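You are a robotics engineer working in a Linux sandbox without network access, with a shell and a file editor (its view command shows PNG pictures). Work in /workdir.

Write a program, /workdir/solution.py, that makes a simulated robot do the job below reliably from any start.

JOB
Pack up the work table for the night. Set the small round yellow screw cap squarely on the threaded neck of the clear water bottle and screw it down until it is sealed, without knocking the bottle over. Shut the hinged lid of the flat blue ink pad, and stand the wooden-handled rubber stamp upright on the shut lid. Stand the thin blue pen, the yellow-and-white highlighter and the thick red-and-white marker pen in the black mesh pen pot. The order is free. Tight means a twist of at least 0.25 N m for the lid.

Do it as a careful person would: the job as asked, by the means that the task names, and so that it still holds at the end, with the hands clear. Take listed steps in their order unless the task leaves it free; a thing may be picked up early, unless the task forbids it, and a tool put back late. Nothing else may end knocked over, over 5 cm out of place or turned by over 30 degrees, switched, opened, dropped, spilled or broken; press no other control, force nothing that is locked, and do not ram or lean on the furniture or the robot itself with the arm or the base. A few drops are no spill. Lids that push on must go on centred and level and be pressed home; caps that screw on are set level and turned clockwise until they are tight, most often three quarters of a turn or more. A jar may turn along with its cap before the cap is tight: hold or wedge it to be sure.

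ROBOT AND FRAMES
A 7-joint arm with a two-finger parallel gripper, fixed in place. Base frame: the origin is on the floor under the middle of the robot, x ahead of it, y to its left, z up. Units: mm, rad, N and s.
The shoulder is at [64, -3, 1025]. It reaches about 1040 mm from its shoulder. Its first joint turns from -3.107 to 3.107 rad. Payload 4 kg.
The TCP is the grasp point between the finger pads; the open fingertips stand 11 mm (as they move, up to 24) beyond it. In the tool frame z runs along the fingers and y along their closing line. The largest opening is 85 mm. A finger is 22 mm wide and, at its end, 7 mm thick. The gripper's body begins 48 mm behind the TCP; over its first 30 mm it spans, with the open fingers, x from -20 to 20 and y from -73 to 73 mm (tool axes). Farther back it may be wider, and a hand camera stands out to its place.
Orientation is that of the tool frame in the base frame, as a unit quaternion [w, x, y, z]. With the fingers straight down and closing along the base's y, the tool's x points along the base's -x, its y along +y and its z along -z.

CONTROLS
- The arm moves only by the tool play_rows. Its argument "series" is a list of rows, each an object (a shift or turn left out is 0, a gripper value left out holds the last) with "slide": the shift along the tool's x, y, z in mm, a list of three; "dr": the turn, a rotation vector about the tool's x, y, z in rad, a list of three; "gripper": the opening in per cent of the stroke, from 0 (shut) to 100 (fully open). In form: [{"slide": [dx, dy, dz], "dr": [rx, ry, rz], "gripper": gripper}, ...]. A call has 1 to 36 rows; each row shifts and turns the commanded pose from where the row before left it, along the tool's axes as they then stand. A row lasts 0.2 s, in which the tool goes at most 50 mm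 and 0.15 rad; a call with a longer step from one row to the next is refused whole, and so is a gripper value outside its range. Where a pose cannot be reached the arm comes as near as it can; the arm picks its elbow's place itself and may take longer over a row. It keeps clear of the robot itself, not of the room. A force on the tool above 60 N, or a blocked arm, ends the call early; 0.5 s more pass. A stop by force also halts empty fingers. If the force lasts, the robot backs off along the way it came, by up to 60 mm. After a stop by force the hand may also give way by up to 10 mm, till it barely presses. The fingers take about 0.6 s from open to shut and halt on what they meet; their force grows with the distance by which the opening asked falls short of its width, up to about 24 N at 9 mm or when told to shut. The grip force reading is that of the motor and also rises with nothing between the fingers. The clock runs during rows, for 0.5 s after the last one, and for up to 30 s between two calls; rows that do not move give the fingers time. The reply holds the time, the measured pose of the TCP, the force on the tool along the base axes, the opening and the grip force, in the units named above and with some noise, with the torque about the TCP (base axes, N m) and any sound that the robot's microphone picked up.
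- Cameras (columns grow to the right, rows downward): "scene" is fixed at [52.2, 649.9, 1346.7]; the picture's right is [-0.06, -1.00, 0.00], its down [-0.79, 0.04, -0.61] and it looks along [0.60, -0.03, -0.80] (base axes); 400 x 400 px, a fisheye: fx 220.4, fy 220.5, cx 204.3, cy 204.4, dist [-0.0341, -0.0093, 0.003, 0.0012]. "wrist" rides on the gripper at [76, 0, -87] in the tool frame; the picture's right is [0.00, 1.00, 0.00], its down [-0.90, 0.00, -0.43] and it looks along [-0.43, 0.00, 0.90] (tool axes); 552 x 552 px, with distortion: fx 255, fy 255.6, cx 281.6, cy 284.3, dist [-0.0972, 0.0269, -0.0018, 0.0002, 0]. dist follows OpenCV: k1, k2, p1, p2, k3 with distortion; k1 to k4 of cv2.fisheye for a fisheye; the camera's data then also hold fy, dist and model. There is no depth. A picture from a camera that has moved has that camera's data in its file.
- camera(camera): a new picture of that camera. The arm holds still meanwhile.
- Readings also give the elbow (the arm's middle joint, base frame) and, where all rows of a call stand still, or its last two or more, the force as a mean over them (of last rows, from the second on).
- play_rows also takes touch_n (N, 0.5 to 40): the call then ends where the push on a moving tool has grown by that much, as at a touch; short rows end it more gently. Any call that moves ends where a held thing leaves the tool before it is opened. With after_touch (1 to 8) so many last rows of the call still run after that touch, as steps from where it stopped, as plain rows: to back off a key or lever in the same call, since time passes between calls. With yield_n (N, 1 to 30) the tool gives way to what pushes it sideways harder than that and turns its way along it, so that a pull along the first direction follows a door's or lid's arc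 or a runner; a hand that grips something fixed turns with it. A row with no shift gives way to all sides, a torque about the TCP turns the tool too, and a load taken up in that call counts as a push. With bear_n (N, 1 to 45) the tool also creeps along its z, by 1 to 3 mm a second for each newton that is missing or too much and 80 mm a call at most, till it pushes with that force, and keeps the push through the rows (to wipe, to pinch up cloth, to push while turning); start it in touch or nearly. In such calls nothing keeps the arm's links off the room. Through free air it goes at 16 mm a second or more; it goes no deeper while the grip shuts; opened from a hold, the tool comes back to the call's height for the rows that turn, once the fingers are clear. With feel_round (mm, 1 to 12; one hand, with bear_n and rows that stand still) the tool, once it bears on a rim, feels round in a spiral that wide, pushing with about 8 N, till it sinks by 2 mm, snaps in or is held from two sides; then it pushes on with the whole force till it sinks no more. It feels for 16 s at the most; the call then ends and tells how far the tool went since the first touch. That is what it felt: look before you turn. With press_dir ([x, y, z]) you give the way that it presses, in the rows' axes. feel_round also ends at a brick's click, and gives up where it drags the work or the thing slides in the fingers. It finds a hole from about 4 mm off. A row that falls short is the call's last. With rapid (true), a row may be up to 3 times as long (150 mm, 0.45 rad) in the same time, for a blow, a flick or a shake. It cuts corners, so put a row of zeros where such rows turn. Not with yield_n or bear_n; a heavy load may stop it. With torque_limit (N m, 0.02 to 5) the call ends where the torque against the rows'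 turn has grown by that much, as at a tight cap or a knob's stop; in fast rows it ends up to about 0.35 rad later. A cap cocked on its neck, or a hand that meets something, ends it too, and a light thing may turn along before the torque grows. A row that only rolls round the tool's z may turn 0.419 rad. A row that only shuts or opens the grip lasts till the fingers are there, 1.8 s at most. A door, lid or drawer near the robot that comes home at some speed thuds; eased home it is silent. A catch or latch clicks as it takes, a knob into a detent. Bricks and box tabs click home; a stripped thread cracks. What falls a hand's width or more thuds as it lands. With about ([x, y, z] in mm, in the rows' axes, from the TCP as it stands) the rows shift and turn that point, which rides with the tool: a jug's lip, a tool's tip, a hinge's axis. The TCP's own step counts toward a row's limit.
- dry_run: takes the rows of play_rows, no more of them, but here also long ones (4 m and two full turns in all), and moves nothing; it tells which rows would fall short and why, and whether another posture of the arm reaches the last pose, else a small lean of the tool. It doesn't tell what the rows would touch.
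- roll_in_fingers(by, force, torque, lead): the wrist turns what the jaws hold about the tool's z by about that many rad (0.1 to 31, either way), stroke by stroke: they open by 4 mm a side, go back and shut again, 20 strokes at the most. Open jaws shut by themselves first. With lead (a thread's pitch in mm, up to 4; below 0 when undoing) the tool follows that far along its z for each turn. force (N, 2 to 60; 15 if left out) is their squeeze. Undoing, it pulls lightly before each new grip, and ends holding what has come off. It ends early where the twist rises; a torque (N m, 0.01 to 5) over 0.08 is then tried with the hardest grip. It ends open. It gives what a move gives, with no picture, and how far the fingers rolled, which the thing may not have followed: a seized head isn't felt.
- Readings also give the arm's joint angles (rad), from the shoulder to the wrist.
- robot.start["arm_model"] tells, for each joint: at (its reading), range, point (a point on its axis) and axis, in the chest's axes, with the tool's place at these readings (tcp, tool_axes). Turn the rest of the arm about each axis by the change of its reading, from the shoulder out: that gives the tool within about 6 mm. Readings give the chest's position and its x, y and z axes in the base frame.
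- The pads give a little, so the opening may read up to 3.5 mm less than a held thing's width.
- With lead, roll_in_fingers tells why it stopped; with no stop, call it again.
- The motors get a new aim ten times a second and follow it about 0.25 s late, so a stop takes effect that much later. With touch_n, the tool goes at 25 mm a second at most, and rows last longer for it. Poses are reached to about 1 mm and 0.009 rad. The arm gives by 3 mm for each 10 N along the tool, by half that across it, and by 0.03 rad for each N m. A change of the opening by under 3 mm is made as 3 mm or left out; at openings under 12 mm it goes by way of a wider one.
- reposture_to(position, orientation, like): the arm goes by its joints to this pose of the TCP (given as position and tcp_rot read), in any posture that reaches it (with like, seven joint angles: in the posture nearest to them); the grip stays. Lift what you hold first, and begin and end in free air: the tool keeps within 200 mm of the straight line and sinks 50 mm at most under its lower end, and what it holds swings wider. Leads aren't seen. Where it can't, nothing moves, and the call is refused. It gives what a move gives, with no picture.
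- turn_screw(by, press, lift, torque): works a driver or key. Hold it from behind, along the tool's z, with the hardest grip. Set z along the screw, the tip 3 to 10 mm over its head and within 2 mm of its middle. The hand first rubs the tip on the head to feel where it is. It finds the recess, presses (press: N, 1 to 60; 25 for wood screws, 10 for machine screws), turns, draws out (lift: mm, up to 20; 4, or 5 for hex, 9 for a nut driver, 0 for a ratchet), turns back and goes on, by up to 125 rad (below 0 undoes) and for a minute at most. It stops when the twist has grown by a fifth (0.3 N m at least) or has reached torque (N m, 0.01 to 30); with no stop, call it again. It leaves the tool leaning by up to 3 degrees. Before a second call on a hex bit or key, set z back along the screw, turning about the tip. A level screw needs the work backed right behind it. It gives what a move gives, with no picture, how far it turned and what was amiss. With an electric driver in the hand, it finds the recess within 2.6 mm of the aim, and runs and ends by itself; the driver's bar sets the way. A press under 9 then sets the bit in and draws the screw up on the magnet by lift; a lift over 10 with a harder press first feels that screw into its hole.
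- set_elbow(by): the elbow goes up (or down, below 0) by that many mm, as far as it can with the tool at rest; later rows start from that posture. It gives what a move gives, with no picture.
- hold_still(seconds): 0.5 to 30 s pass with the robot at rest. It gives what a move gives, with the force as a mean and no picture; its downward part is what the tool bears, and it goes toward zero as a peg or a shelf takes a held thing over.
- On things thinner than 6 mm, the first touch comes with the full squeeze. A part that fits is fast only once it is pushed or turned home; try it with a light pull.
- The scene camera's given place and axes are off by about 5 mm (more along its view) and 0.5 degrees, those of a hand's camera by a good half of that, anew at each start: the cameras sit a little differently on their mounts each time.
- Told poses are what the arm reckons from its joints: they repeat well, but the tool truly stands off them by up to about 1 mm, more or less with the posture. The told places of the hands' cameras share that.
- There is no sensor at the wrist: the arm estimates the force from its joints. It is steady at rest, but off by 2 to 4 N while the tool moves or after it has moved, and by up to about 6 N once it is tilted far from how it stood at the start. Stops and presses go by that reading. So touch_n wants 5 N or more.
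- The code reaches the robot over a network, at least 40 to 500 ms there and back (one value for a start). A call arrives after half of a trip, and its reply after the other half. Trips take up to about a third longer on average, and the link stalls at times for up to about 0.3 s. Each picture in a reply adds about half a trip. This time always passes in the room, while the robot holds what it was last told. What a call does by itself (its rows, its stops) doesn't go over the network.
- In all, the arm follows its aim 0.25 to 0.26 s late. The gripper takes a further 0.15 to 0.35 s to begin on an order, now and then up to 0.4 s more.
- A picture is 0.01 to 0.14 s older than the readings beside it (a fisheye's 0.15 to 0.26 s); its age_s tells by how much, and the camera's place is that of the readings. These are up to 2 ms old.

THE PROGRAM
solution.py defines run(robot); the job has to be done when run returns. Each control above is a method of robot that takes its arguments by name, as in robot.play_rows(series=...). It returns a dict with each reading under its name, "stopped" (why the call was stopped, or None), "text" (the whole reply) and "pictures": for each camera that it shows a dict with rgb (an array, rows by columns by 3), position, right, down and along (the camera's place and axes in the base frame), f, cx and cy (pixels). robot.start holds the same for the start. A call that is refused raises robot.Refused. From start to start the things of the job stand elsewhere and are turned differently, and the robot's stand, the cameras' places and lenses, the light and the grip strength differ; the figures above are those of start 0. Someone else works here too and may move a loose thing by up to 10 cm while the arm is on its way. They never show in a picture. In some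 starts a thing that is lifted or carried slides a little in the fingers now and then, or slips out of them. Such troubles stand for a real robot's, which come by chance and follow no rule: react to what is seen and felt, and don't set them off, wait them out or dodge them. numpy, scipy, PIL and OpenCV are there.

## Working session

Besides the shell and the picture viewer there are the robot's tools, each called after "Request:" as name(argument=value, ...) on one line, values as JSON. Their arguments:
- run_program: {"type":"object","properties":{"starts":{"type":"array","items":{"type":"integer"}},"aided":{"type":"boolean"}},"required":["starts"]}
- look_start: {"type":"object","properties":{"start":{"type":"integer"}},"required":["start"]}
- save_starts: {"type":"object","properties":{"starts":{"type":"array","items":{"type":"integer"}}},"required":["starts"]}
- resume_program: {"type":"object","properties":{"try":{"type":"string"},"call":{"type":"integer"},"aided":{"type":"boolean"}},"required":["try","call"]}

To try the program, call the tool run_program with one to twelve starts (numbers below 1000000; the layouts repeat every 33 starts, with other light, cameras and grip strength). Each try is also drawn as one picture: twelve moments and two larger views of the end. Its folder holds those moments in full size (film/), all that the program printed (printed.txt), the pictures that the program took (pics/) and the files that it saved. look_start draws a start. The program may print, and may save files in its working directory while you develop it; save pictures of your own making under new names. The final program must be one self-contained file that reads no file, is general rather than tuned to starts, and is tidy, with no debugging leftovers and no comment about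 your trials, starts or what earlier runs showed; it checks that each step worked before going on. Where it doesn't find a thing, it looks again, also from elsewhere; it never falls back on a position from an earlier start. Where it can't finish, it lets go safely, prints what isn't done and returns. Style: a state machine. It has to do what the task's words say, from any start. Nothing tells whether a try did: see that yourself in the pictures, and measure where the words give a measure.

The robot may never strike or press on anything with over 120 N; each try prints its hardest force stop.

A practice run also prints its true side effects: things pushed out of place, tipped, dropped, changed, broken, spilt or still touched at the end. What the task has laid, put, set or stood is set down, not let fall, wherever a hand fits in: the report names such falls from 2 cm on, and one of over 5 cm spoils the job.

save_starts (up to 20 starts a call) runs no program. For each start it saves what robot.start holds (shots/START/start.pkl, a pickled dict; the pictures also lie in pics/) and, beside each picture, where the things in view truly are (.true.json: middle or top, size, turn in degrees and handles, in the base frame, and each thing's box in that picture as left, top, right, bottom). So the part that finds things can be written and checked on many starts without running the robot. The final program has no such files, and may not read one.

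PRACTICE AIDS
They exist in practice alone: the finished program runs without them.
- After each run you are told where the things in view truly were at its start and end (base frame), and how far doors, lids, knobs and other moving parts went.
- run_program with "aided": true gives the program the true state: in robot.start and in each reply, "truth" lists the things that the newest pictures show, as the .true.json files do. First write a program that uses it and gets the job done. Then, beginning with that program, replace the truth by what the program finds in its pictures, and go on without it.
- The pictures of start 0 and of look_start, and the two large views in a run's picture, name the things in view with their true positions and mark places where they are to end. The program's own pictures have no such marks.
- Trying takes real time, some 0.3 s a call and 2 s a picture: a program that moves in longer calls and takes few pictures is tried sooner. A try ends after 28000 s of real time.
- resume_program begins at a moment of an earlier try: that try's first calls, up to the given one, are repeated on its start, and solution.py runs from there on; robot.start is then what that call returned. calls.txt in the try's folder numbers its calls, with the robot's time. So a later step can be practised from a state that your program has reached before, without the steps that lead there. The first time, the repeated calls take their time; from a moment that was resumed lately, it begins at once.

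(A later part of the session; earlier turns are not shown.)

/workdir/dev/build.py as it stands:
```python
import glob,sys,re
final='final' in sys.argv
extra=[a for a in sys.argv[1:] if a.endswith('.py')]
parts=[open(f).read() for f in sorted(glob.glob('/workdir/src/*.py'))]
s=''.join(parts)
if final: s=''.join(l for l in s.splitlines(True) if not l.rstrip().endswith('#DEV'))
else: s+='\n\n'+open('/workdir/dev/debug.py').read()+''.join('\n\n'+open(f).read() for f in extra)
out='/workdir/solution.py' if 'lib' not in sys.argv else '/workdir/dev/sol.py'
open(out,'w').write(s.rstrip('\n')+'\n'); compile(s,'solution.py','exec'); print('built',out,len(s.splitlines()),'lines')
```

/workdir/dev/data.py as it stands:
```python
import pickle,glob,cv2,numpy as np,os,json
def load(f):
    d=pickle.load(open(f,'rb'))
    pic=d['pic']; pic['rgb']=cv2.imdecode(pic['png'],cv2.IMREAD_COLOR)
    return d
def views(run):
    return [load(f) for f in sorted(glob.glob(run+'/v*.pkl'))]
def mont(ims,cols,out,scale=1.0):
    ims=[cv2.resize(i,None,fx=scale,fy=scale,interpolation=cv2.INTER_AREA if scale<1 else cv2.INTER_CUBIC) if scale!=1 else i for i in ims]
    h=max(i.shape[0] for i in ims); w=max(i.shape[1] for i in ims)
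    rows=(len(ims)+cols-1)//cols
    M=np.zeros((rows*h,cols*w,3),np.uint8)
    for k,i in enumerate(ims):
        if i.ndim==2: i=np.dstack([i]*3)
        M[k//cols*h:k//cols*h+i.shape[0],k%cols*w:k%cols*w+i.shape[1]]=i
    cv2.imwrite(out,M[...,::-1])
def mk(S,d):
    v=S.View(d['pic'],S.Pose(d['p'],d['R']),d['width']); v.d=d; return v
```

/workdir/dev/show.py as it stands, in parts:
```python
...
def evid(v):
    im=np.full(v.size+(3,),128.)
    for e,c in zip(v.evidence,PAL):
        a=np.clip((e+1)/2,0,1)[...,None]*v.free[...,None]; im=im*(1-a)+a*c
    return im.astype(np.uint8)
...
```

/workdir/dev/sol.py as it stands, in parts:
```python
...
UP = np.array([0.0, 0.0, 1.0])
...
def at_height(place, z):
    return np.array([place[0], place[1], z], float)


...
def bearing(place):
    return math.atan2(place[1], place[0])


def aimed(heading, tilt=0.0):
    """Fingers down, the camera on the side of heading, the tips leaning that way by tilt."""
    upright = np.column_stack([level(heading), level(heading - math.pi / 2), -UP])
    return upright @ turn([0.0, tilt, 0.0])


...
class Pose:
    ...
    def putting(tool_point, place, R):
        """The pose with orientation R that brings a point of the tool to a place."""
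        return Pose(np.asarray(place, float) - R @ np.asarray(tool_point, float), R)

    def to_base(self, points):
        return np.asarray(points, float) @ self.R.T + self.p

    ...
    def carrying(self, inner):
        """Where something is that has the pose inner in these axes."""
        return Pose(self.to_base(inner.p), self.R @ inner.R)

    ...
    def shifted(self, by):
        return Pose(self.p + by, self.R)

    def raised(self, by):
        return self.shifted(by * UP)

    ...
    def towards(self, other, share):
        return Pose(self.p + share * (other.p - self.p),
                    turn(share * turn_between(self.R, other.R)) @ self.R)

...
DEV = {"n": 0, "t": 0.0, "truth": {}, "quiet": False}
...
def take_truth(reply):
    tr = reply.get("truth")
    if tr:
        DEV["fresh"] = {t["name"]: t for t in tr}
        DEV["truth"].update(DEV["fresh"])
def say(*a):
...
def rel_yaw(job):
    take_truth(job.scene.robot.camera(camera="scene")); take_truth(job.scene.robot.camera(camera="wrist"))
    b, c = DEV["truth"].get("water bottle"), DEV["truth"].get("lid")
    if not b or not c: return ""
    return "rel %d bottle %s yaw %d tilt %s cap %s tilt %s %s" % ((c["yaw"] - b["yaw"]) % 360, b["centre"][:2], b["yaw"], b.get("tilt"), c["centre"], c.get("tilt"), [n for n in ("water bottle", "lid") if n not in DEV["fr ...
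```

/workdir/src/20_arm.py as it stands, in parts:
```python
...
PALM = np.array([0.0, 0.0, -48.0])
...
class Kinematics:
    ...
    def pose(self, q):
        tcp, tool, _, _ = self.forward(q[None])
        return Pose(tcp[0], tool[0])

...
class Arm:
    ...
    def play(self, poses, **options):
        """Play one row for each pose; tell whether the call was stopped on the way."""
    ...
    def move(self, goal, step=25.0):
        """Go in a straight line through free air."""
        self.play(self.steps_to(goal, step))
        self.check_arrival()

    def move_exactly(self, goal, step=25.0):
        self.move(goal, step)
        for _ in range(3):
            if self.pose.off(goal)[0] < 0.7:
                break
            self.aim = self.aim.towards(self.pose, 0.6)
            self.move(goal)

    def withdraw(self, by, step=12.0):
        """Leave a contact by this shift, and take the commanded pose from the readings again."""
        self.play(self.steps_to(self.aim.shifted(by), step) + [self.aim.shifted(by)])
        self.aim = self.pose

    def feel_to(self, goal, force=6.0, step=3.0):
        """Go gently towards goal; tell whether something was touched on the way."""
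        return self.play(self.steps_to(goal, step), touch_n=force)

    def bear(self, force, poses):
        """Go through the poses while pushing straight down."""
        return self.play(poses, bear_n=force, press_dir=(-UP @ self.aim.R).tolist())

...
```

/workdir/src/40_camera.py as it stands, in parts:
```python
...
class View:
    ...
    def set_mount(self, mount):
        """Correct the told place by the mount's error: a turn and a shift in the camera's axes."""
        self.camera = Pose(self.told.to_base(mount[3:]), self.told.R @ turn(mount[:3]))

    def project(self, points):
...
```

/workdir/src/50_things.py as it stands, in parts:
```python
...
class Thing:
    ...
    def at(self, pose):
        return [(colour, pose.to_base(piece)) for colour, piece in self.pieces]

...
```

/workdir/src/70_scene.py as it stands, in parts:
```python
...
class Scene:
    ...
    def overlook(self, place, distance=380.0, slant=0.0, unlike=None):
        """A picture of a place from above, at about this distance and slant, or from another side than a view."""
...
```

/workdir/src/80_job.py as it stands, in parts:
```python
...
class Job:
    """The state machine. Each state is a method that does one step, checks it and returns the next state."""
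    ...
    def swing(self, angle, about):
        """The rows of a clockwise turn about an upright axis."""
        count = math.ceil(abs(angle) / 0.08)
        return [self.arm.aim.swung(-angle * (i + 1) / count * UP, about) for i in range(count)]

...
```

Request:
run_program(starts=[12,31], aided=true)

```text
start 12: the program ran to its end; ended at 74 s after 32 calls; force stops 0; side effects: none; picture: runs/019_start12/film.png
truly, at the start (base frame, mm): water bottle middle [784.0, 201.0, 886.0], turned -150.0 degrees; ink pad lid middle [469.0, 429.0, 822.0], turned to 110.0 degrees (shut 0.0, open 180.0); rubber stamp middle [650.0, 206.0, 817.0], turned 128.0 degrees; ink pad middle [520.0, 444.0, 786.0], turned 106.0 degrees; pen middle [474.0, 6.0, 785.0], turned 110.0 degrees; pen pot middle [714.0, 88.0, 829.0], turned 19.0 degrees; highlighter middle [590.0, -97.0, 788.0], turned 0.0 degrees; marker pen middle [491.0, -151.0, 789.0], turned 0.0 degrees; marker pen cap middle [492.0, -99.0, 789.0], turned 0.0 degrees; highlighter cap middle [591.0, -50.0, 788.0], turned 0.0 degrees
truly, at the end (base frame, mm): 
truly, parts that move: ink pad lid turns from 0 (shut) to 180 (open) degrees: 110 at the start, 110 to 110 on the way, 110 at the end; poetry book cover turns from 0 (shut) to 180 (open) degrees: -0 at the start, -0 to -0 on the way, -0 at the end; middle table drawer slides from 0 (shut) to 330 (open) mm: 0 at the start, 0 to 0 on the way, 0 at the end; left table drawer slides from 0 (shut) to 330 (open) mm: 0 at the start, 0 to 0 on the way, 0 at the end
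Trouble with sealing the bottle: the hand did not get where it was sent.
Not done: shutting the ink pad.
Not done: sealing the bottle.
Not done: standing the stamp on the pad.
Not done: standing the marker pen in the pot.
Not done: standing the highlighter in the pot.
Not done: standing the thin pen in the pot.

start 31: the program ran to its end; ended at 86 s after 30 calls; force stops 0; side effects: water/cap is still touched; picture: runs/019_start31/film.png
truly, at the start (base frame, mm): water bottle middle [794.0, 243.0, 886.0], turned -92.0 degrees; ink pad lid middle [469.0, 426.0, 822.0], turned to 110.0 degrees (shut 0.0, open 180.0); rubber stamp middle [634.0, 276.0, 817.0], turned -173.0 degrees; ink pad middle [522.0, 423.0, 786.0], turned 86.0 degrees; pen middle [684.0, 95.0, 785.0], turned 90.0 degrees; pen pot middle [793.0, 112.0, 829.0], turned 168.0 degrees; highlighter middle [590.0, -47.0, 788.0], turned 0.0 degrees; marker pen middle [491.0, -101.0, 789.0], turned 0.0 degrees; marker pen cap middle [492.0, -49.0, 789.0], turned 0.0 degrees; highlighter cap middle [591.0, 0.0, 788.0], turned 0.0 degrees; kitchen scale tare button middle [694.0, -175.0, 799.0], slid to -0.0 (shut 0.0, open 2.0)
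truly, at the end (base frame, mm): water bottle middle [794.0, 243.0, 886.0], turned -92.0 degrees; ink pad lid middle [469.0, 426.0, 822.0], turned to 110.0 degrees (shut 0.0, open 180.0); rubber stamp middle [634.0, 276.0, 817.0], turned -173.0 degrees; ink pad middle [522.0, 423.0, 786.0], turned 86.0 degrees; pen middle [684.0, 95.0, 785.0], turned 90.0 degrees; pen pot middle [793.0, 112.0, 829.0], turned 168.0 degrees; highlighter middle [590.0, -47.0, 788.0], turned 0.0 degrees; marker pen middle [491.0, -101.0, 789.0], turned 0.0 degrees; lid middle [812.0, 194.0, 1188.0], turned -144.0 degrees; spray bottle trigger middle [967.0, -16.0, 1005.0], turned to -0.0 degrees (shut 0.0, open 20.0); desk fan vanes middle [1123.0, 150.0, 1045.0], turned to -0.0 degrees (shut 0.0, open 180.0); spray bottle middle [980.0, -50.0, 915.0], turned -70.0 degrees
truly, parts that move: ink pad lid turns from 0 (shut) to 180 (open) degrees: 110 at the start, 110 to 110 on the way, 110 at the end; kitchen scale tare button slides from 0 (shut) to 2 (open) mm: -0 at the start, -0 to -0 on the way, -0 at the end; poetry book cover turns from 0 (shut) to 180 (open) degrees: -0 at the start, -0 to -0 on the way, -0 at the end; middle table drawer slides from 0 (shut) to 330 (open) mm: 0 at the start, 0 to 0 on the way, 0 at the end; left table drawer slides from 0 (shut) to 330 (open) mm: 0 at the start, 0 to 0 on the way, 0 at the end; desk fan vanes turns from 0 (shut) to 180 (open) degrees: -0 at the start, -0 to -0 on the way, -0 at the end; spray bottle trigger turns from 0 (shut) to 20 (open) degrees: -0 at the start, -0 to -0 on the way, -0 at the end
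Trouble with sealing the bottle: the arm refused a posture (it found no way there; nothing moved).
Not done: shutting the ink pad.
Not done: sealing the bottle.
Not done: standing the stamp on the pad.
Not done: standing the marker pen in the pot.
Not done: standing the highlighter in the pot.
Not done: standing the thin pen in the pot.
```

```bash
cd /workdir; tail -n +19 runs/019_start12/log.txt; echo; tail -n 4 runs/019_start31/log.txt
```

```text
[47] go 1 room 22.09 cost 8.02 0.40 [0.25,0.69,-0.7,1.61,0.92,1.16,-2.]
[51] find cap 1.00/0.21 [559.7,198.6]  err -0.3,-1.4 v7 
[58] felt table 779.69 [-0.1,1.6,0.6]
[60] grip 31.20 [1.54,0.36,0.27]
[69] grip 31.60 [-0.06,-0.6,-0.1]
[69] cap centre [0.21,0.28,0.]
[71] == set_cap cap
[71] go 3 room 16.09 cost 3.36 0.80 [0.15,0.81,0.,0.66,-0.23,1.34,-2.53]
[74] STOPPED the held thing left the tool; the commanded pose is now the measured one
[74] off 85.96 0.91 [-40.7,23.,-72.2] [-0.17,-0.13,0.88] [-0.33,0.71,-0.88,1.58,0.7,0.94,-0.86] [0.7,-0.3,0.1]

[77] cap centre [-0.02,-0.05,0.]
[80] == set_cap cap
[80] go 5 room 26.52 cost 2.63 0.80 [0.17,0.72,0.,0.91,-0.33,1.06,-2.47]
[85] refused [0.02,0.45,-0.17,1.44,1.87,-0.23,-1.95] [0.07,0.48,-0.1,1.17,1.15,0.34,-2.17] [861.6,23.6,1304.8]
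```

View /workdir/runs/019_start12/film.png

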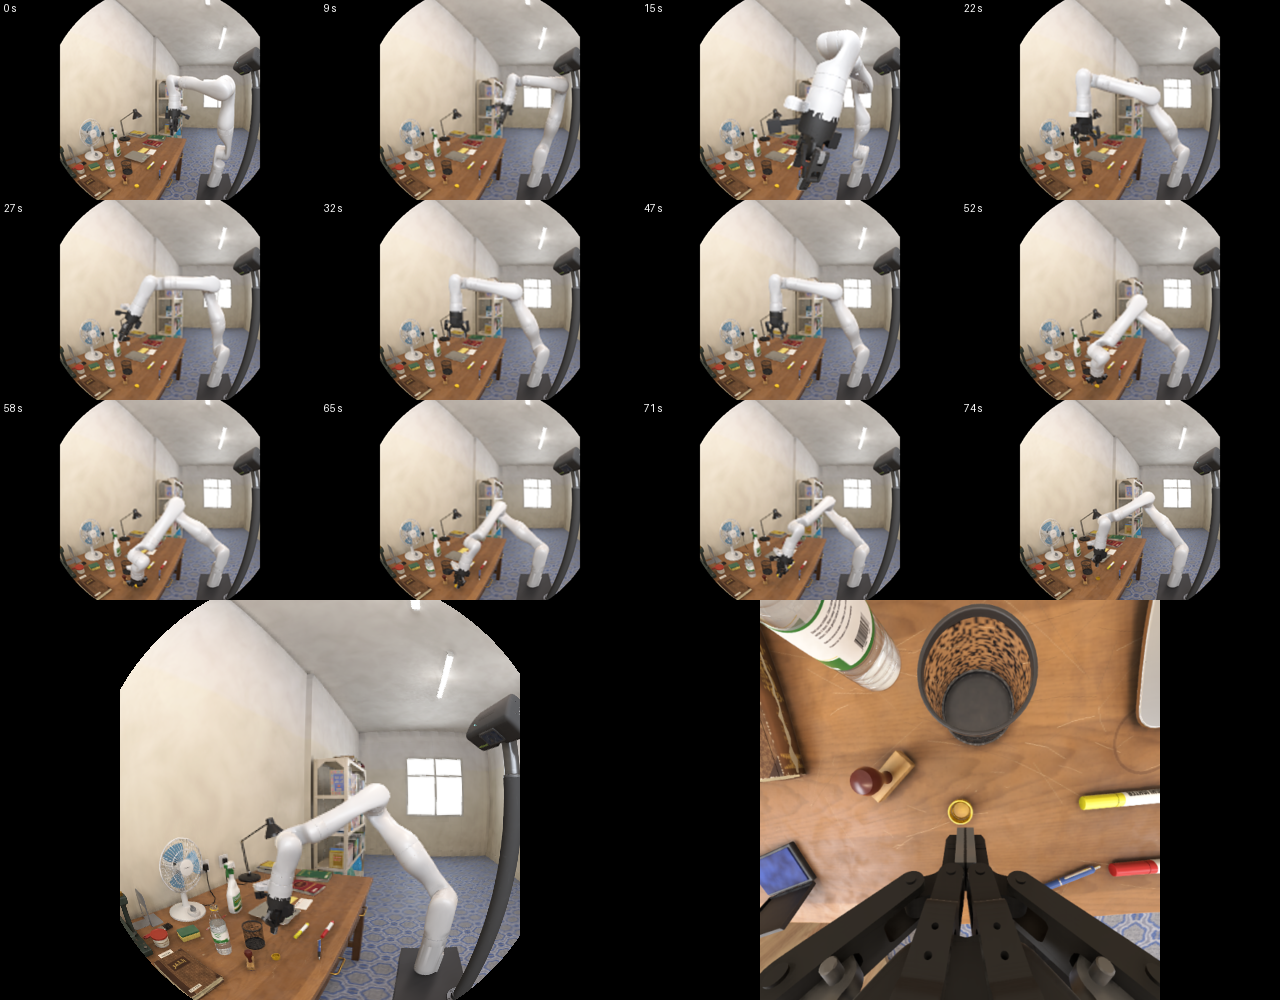

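```bash
cd /workdir; ls runs/019_start12/film runs/018_start12/film | tr '\n' ' '; python3 - <<'E'
import cv2,numpy as np
a=cv2.imread('runs/019_start12/film.png'); b=cv2.imread('runs/018_start12/film.png')
c=cv2.resize(a[770:850,920:1000],None,fx=6,fy=6,interpolation=cv2.INTER_CUBIC)
d=cv2.resize(b[600:1000,760:1160],(480,480),interpolation=cv2.INTER_CUBIC)
cv2.imwrite('pics/flip.png',np.hstack([c,d]))
E
```

```text
runs/018_start12/film: 00_0s.png 01_9s.png 02_15s.png 03_22s.png 04_27s.png 05_32s.png 06_48s.png 07_53s.png 08_59s.png 09_66s.png 10_71s.png 11_73s.png  runs/019_start12/film: 00_0s.png 01_9s.png 02_15s.png 03_22s.png 04_27s.png 05_32s.png 06_47s.png 07_52s.png 08_58s.png 09_65s.png 10_71s.png 11_74s.png 
```

View /workdir/pics/flip.png

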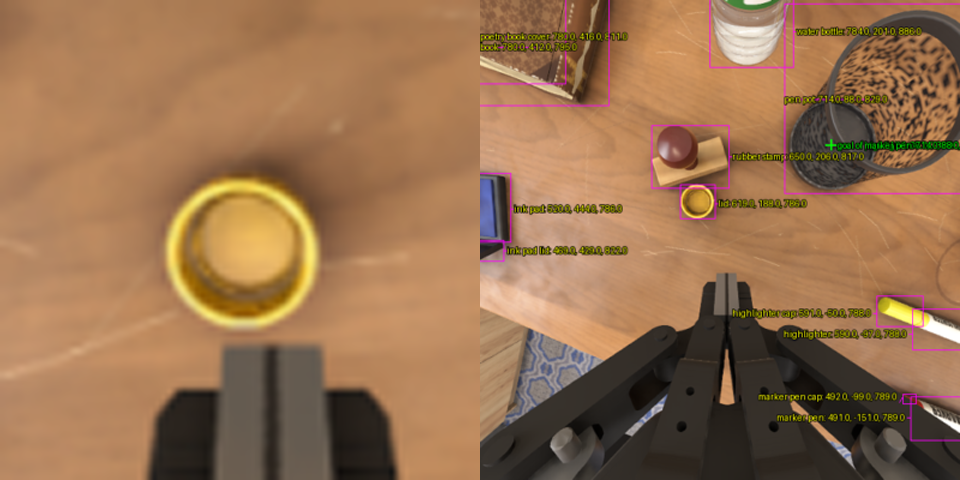

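```bash
cd /workdir
grep -n "" runs/017_start1/calls.txt | sed -n 72,92p; cat > dev/e4.py <<'E'
def run(robot):
    job=Job(robot); arm=job.arm; scene=job.scene; scene.planner.table=780.5
    take_truth(robot.camera(camera="wrist"))
    axis=np.array([*DEV["truth"]["water bottle"]["centre"][:2],0.0]); top=at_height(axis,780.5+217)
    say(arm.q, arm.width, axis)
    h=bearing(arm.pose.R[:,0]); start=Pose.putting(PALM,top,aimed(h))
    def tz(): return (arm.torque - np.cross(at_height(axis, 997) - arm.pose.p, arm.force) / 1000.0)[2]
    def stats(name,v): say(name,"mean %.3f sd %.3f n %d"%(np.mean(v),np.std(v),len(v)),np.array(v))
    arm.move(start.raised(15))
    for sign in (1,-1):
        v=[]
        for i in range(12): arm.play(job.swing(sign*0.15,axis)); v.append(tz())
        stats("free %d"%sign,v)
    for lim in (0.05,0.1,0.15,0.2):
        arm.play(job.swing(0.4,axis),torque_limit=lim); say("free limit",lim,arm.stopped,tz())
    arm.move(start.raised(12))
    for force in (15.,25.,35.,45.):
        take_truth(robot.camera(camera="wrist")); c=DEV["truth"]["lid"]["centre"]; axis=np.array([c[0],c[1],0.]); top=at_height(axis,997.5); start=Pose.putting(PALM,top,aimed(h))
        arm.move_exactly(start.raised(12)); arm.feel_to(arm.aim.raised(-20),step=1.5)
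        for k in range(3):
            off=(top-arm.pose.to_base(PALM))*(1,1,0)
            arm.bear(force,[arm.aim.shifted(off*s) for s in (.25,.5,.75,1,1,1)]); say("press",arm.pose.to_base(PALM)-top,arm.force)
        v=[]
        for i in range(14):
            off=(top-arm.pose.to_base(PALM))*(1,1,0); ax=arm.aim.to_base(PALM)
            arm.bear(force,job.swing(0.15,ax)); v.append(tz())
        stats("palm %d"%force,v); say(arm.pose.to_base(PALM)-top,arm.force,rel_yaw(job))
        if force==45:
            for lim in (0.5,0.4,0.3,0.25,0.2):
                arm.play(job.swing(-0.03,arm.aim.to_base(PALM)),bear_n=force)
                arm.play(job.swing(0.25,arm.aim.to_base(PALM)),torque_limit=lim,bear_n=force); say("limit",lim,arm.stopped,tz(),arm.force)
            say(rel_yaw(job))
        arm.withdraw(30*UP,5.0)
        arm.move(start.raised(30).towards(arm.aim,0.5)); arm.move(start.raised(30))
E
python3 dev/build.py dev/e4.py
```

```text
72:72 149.0 s play_rows
73:73 151.1 s reposture_to
74:74 151.3 s camera
75:75 153.1 s play_rows
76:76 156.3 s play_rows
77:77 158.2 s play_rows
78:78 159.7 s play_rows
79:79 159.9 s camera
80:80 160.1 s camera
81:81 161.7 s play_rows
82:82 161.9 s camera
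83:83 162.1 s camera
84:84 163.8 s play_rows
85:85 164.0 s camera
86:86 164.2 s camera
87:87 166.2 s play_rows
88:88 168.4 s play_rows
89:89 169.3 s play_rows
90:90 172.2 s play_rows
91:91 174.1 s play_rows
92:92 175.6 s play_rows
built /workdir/solution.py 1477 lines
```

Request:
resume_program(try="017_start1", call=73, aided=true)

```text
start 1: the program ran to its end; ended at 340 s after 147 calls; force stops 0; side effects: none; picture: runs/020_start1/film.png
truly, at the start (base frame, mm): water bottle middle [455.0, 8.0, 886.0], turned 70.0 degrees; ink pad lid middle [545.0, 455.0, 822.0], turned to 110.0 degrees (shut 0.0, open 180.0); rubber stamp middle [691.0, 267.0, 817.0], turned -96.0 degrees; ink pad middle [496.0, 477.0, 786.0], turned -114.0 degrees; pen middle [582.0, 78.0, 785.0], turned 177.0 degrees; pen pot middle [757.0, 2.0, 829.0], turned 97.0 degrees; highlighter middle [590.0, -97.0, 788.0], turned 0.0 degrees; marker pen middle [491.0, -151.0, 789.0], turned 0.0 degrees; marker pen cap middle [492.0, -99.0, 789.0], turned 0.0 degrees; lid middle [560.0, 200.0, 786.0], turned -90.0 degrees
truly, at the end (base frame, mm): water bottle middle [467.0, 7.0, 886.0], turned -86.0 degrees; ink pad lid middle [545.0, 455.0, 822.0], turned to 110.0 degrees (shut 0.0, open 180.0); rubber stamp middle [691.0, 267.0, 817.0], turned -96.0 degrees; ink pad middle [496.0, 477.0, 786.0], turned -114.0 degrees; pen middle [582.0, 78.0, 785.0], turned 177.0 degrees; pen pot middle [757.0, 2.0, 829.0], turned 97.0 degrees; highlighter middle [590.0, -97.0, 788.0], turned 0.0 degrees; marker pen middle [491.0, -151.0, 789.0], turned 0.0 degrees; lid middle [467.0, 7.0, 990.0], turned 0.0 degrees; marker pen cap middle [492.0, -99.0, 789.0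], turned 0.0 degrees; highlighter cap middle [591.0, -50.0, 788.0], turned 0.0 degrees; middle table drawer middle [598.0, -25.0, 657.0], slid to 0.0 (shut 0.0, open 330.0); kitchen scale tare button middle [694.0, -225.0, 799.0], slid to -0.0 (shut 0.0, open 2.0); kitchen scale middle [780.0, -170.0, 789.0], turned -90.0 degrees
truly, parts that move: ink pad lid turns from 0 (shut) to 180 (open) degrees: 110 at the start, 110 to 110 on the way, 110 at the end; poetry book cover turns from 0 (shut) to 180 (open) degrees: -0 at the start, -0 to -0 on the way, -0 at the end; middle table drawer slides from 0 (shut) to 330 (open) mm: 0 at the start, 0 to 0 on the way, 0 at the end; left table drawer slides from 0 (shut) to 330 (open) mm: 0 at the start, 0 to 0 on the way, 0 at the end; kitchen scale tare button slides from 0 (shut) to 2 (open) mm: -0 at the start, -0 to -0 on the way, -0 at the end
```

```bash
cd /workdir; cat runs/020_start1/log.txt
```

```text
[151] [-0.,0.2,-0.02,1.54,0.,1.4,2.12] 85.10 [453.,3.,0.]
[166] free 1 mean -0.009 sd 0.113 n 12 [0.01,0.1,-0.04,-0.07,0.07,-0.05,-0.3,0.03,-0.,-0.08,0.15,0.09]
[179] free -1 mean -0.038 sd 0.075 n 12 [0.06,-0.01,0.1,-0.12,-0.03,-0.13,-0.02,-0.12,0.04,-0.03,-0.05,-0.14]
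[180] STOPPED stopped in row 3: the torque grew by the amount asked; the commanded pose is now the measured one
[180] free limit 0.05 stopped in row 3: the torque grew by the amount asked; the commanded pose is now the measured one -0.01
[182] free limit 0.10 None -0.09
[184] free limit 0.15 None 0.00
[186] free limit 0.20 None 0.05
[196] press [0.73,-0.05,-1.1] [-2.,-1.2,15.6]
[198] press [0.72,-0.1,-1.1] [-0.9,-1.,14.5]
[199] press [0.69,-0.14,-1.1] [-0.,-1.7,14.8]
[215] palm 15 mean 0.129 sd 0.089 n 14 [0.14,-0.04,0.12,0.07,0.1,0.14,0.08,0.27,0.03,0.17,0.2,0.29,0.04,0.2]
[215] [0.14,-0.31,-1.21] [-1.2,-0.1,17.] rel 99 bottle [454.0, 4.0] yaw -66 tilt 0 cap [454.0, 4.0, 990.0] tilt 0 []
[232] press [0.95,0.79,-1.6] [-3.6,0.8,25.2]
[234] press [0.55,0.79,-1.6] [-1.3,2.2,24.5]
[236] press [0.65,0.29,-1.6] [-1.4,3.,24.9]
[251] palm 25 mean 0.272 sd 0.097 n 14 [0.14,0.29,0.21,0.16,0.16,0.43,0.33,0.27,0.22,0.37,0.23,0.19,0.43,0.39]
[251] [1.03,-1.41,-1.5] [-0.9,0.3,25.1] rel 94 bottle [455.0, 5.0] yaw -179 tilt 0 cap [455.0, 5.0, 990.0] tilt 0 []
[266] press [0.75,-0.14,-1.51] [-6.5,-2.,27.5]
[268] press [0.39,-0.27,-1.51] [-7.2,-2.5,34.]
[270] press [0.15,-0.44,-1.41] [-6.2,-2.7,34.6]
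[285] palm 35 mean 0.281 sd 0.055 n 14 [0.2,0.29,0.25,0.35,0.34,0.17,0.33,0.25,0.32,0.26,0.32,0.21,0.33,0.31]
[285] [3.03,0.37,-1.71] [-0.4,-2.2,33.9] rel 88 bottle [458.0, 6.0] yaw 69 tilt 0 cap [458.0, 6.0, 990.0] tilt 0 []
[299] press [1.98,-0.45,-1.31] [-8.,-2.8,44.2]
[301] press [1.48,-0.45,-1.71] [-5.5,-2.7,44.7]
[303] press [1.51,-0.41,-1.71] [-2.2,-2.6,45.3]
[318] palm 45 mean 0.395 sd 0.104 n 14 [0.31,0.39,0.29,0.57,0.3,0.45,0.46,0.32,0.5,0.29,0.61,0.36,0.38,0.29]
[318] [0.75,-0.33,-1.61] [-1.1,-2.8,45.1] rel 86 bottle [459.0, 8.0] yaw -46 tilt 0 cap [459.0, 8.0, 990.0] tilt 0 []
[322] limit 0.50 None 0.20 [-3.6,-3.,43.7]
[323] STOPPED stopped in row 2: the torque grew by the amount asked; the commanded pose is now the measured one
[323] limit 0.40 stopped in row 2: the torque grew by the amount asked; the commanded pose is now the measured one 0.18 [-0.9,0.,4.5]
[326] limit 0.30 None 0.20 [-4.3,4.9,44.6]
[329] limit 0.25 None 0.14 [4.1,2.1,42.9]
[331] STOPPED stopped in row 2: the torque grew by the amount asked; the commanded pose is now the measured one
[331] limit 0.20 stopped in row 2: the torque grew by the amount asked; the commanded pose is now the measured one -0.01 [-1.1,0.3,4.5]
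[331] rel 86 bottle [467.0, 7.0] yaw -86 tilt 0 cap [467.0, 7.0, 990.0] tilt 0 []
```

```bash
cd /workdir
python3 dev/build.py lib; python3 - <<'E'
import sys; sys.path.insert(0,'dev')
from data import *; import sol as S; from show import *
ims=[]
for f in ['runs/017_start1/v008_held.pkl','runs/017_start12/v008_held.pkl','runs/018_start31/v008_held.pkl']+sorted(glob.glob('runs/014_start0/v*held.pkl'))+sorted(glob.glob('runs/014_start0/v*pen_pot.pkl'))[:1]:
    d=load(f); v=mk(S,d); v.set_mount(d['mount'])
    im=v.rgb.copy()
    if d['hold']:
        th={t.name:t for t in (S.CAP,S.STAMP,*S.PENS)}[d['hold'][0]]
        pcs=th.at(v.tool.carrying(S.Pose(d['hold'][1],d['hold'][2])))
        for _,p in pcs: cv2.polylines(im,[cv2.convexHull(v.project(p).round().astype(np.int32))],True,(0,255,0),1)
    ims.append(im[60:460,130:430]); print(f)
mont(ims,4,'pics/held.png')
E
```

```text
built /workdir/dev/sol.py 1441 lines
runs/017_start1/v008_held.pkl
runs/017_start12/v008_held.pkl
runs/018_start31/v008_held.pkl
runs/014_start0/v021_held.pkl
runs/014_start0/v025_held.pkl
runs/014_start0/v031_held.pkl
runs/014_start0/v037_held.pkl
runs/014_start0/v026_pen_pot.pkl
```

View /workdir/pics/held.png

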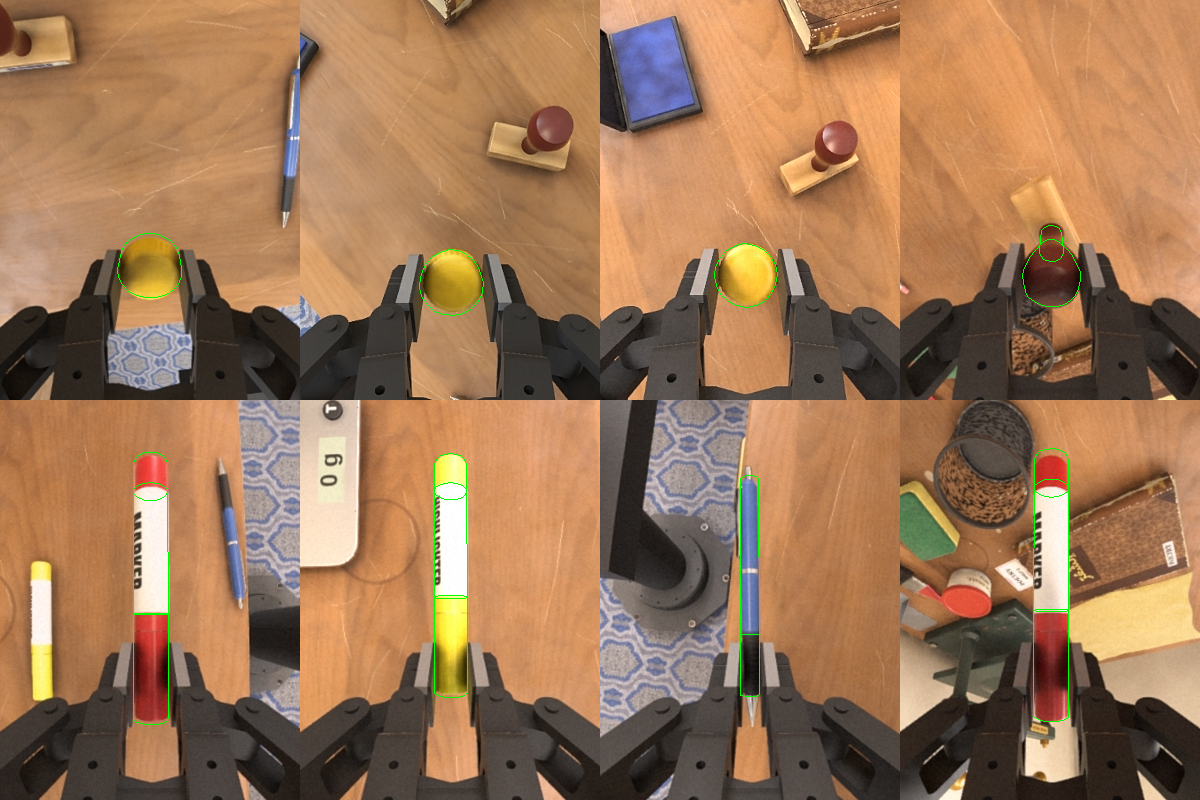

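```bash
cd /workdir; python3 - <<'E'
import sys; sys.path.insert(0,'dev')
from data import *; import sol as S; from show import *
ims=[];ev=[]
for f in sorted(glob.glob('runs/014_start0/v*overlook.pkl'))[2:]:
    d=load(f); v=mk(S,d); v.set_mount(d['mount'])
    c=v.project(d['known']['pen pot'][0]+80*S.UP).astype(int)
    sl=np.s_[c[1]-85:c[1]+85,c[0]-85:c[0]+85]
    ims.append(v.rgb[sl]); ev.append(evid(v)[sl]); print(f, v.camera.p-d['known']['pen pot'][0])
mont(ims+ev,len(ims),'pics/pot.png',1.25)
E
```

```text
runs/014_start0/v028_overlook.pkl [-14.46490682  -1.81851113 321.01604472]
runs/014_start0/v029_overlook.pkl [-107.91857346   -1.54873443  315.4885966 ]
runs/014_start0/v034_overlook.pkl [-14.04921146  -1.73500612 320.53102794]
runs/014_start0/v035_overlook.pkl [-107.82686997   -1.93498038  315.48399828]
runs/014_start0/v040_overlook.pkl [-10.13657584 -10.67964039 320.02346336]
runs/014_start0/v041_overlook.pkl [-53.74245885 -94.79265945 314.87288003]
```

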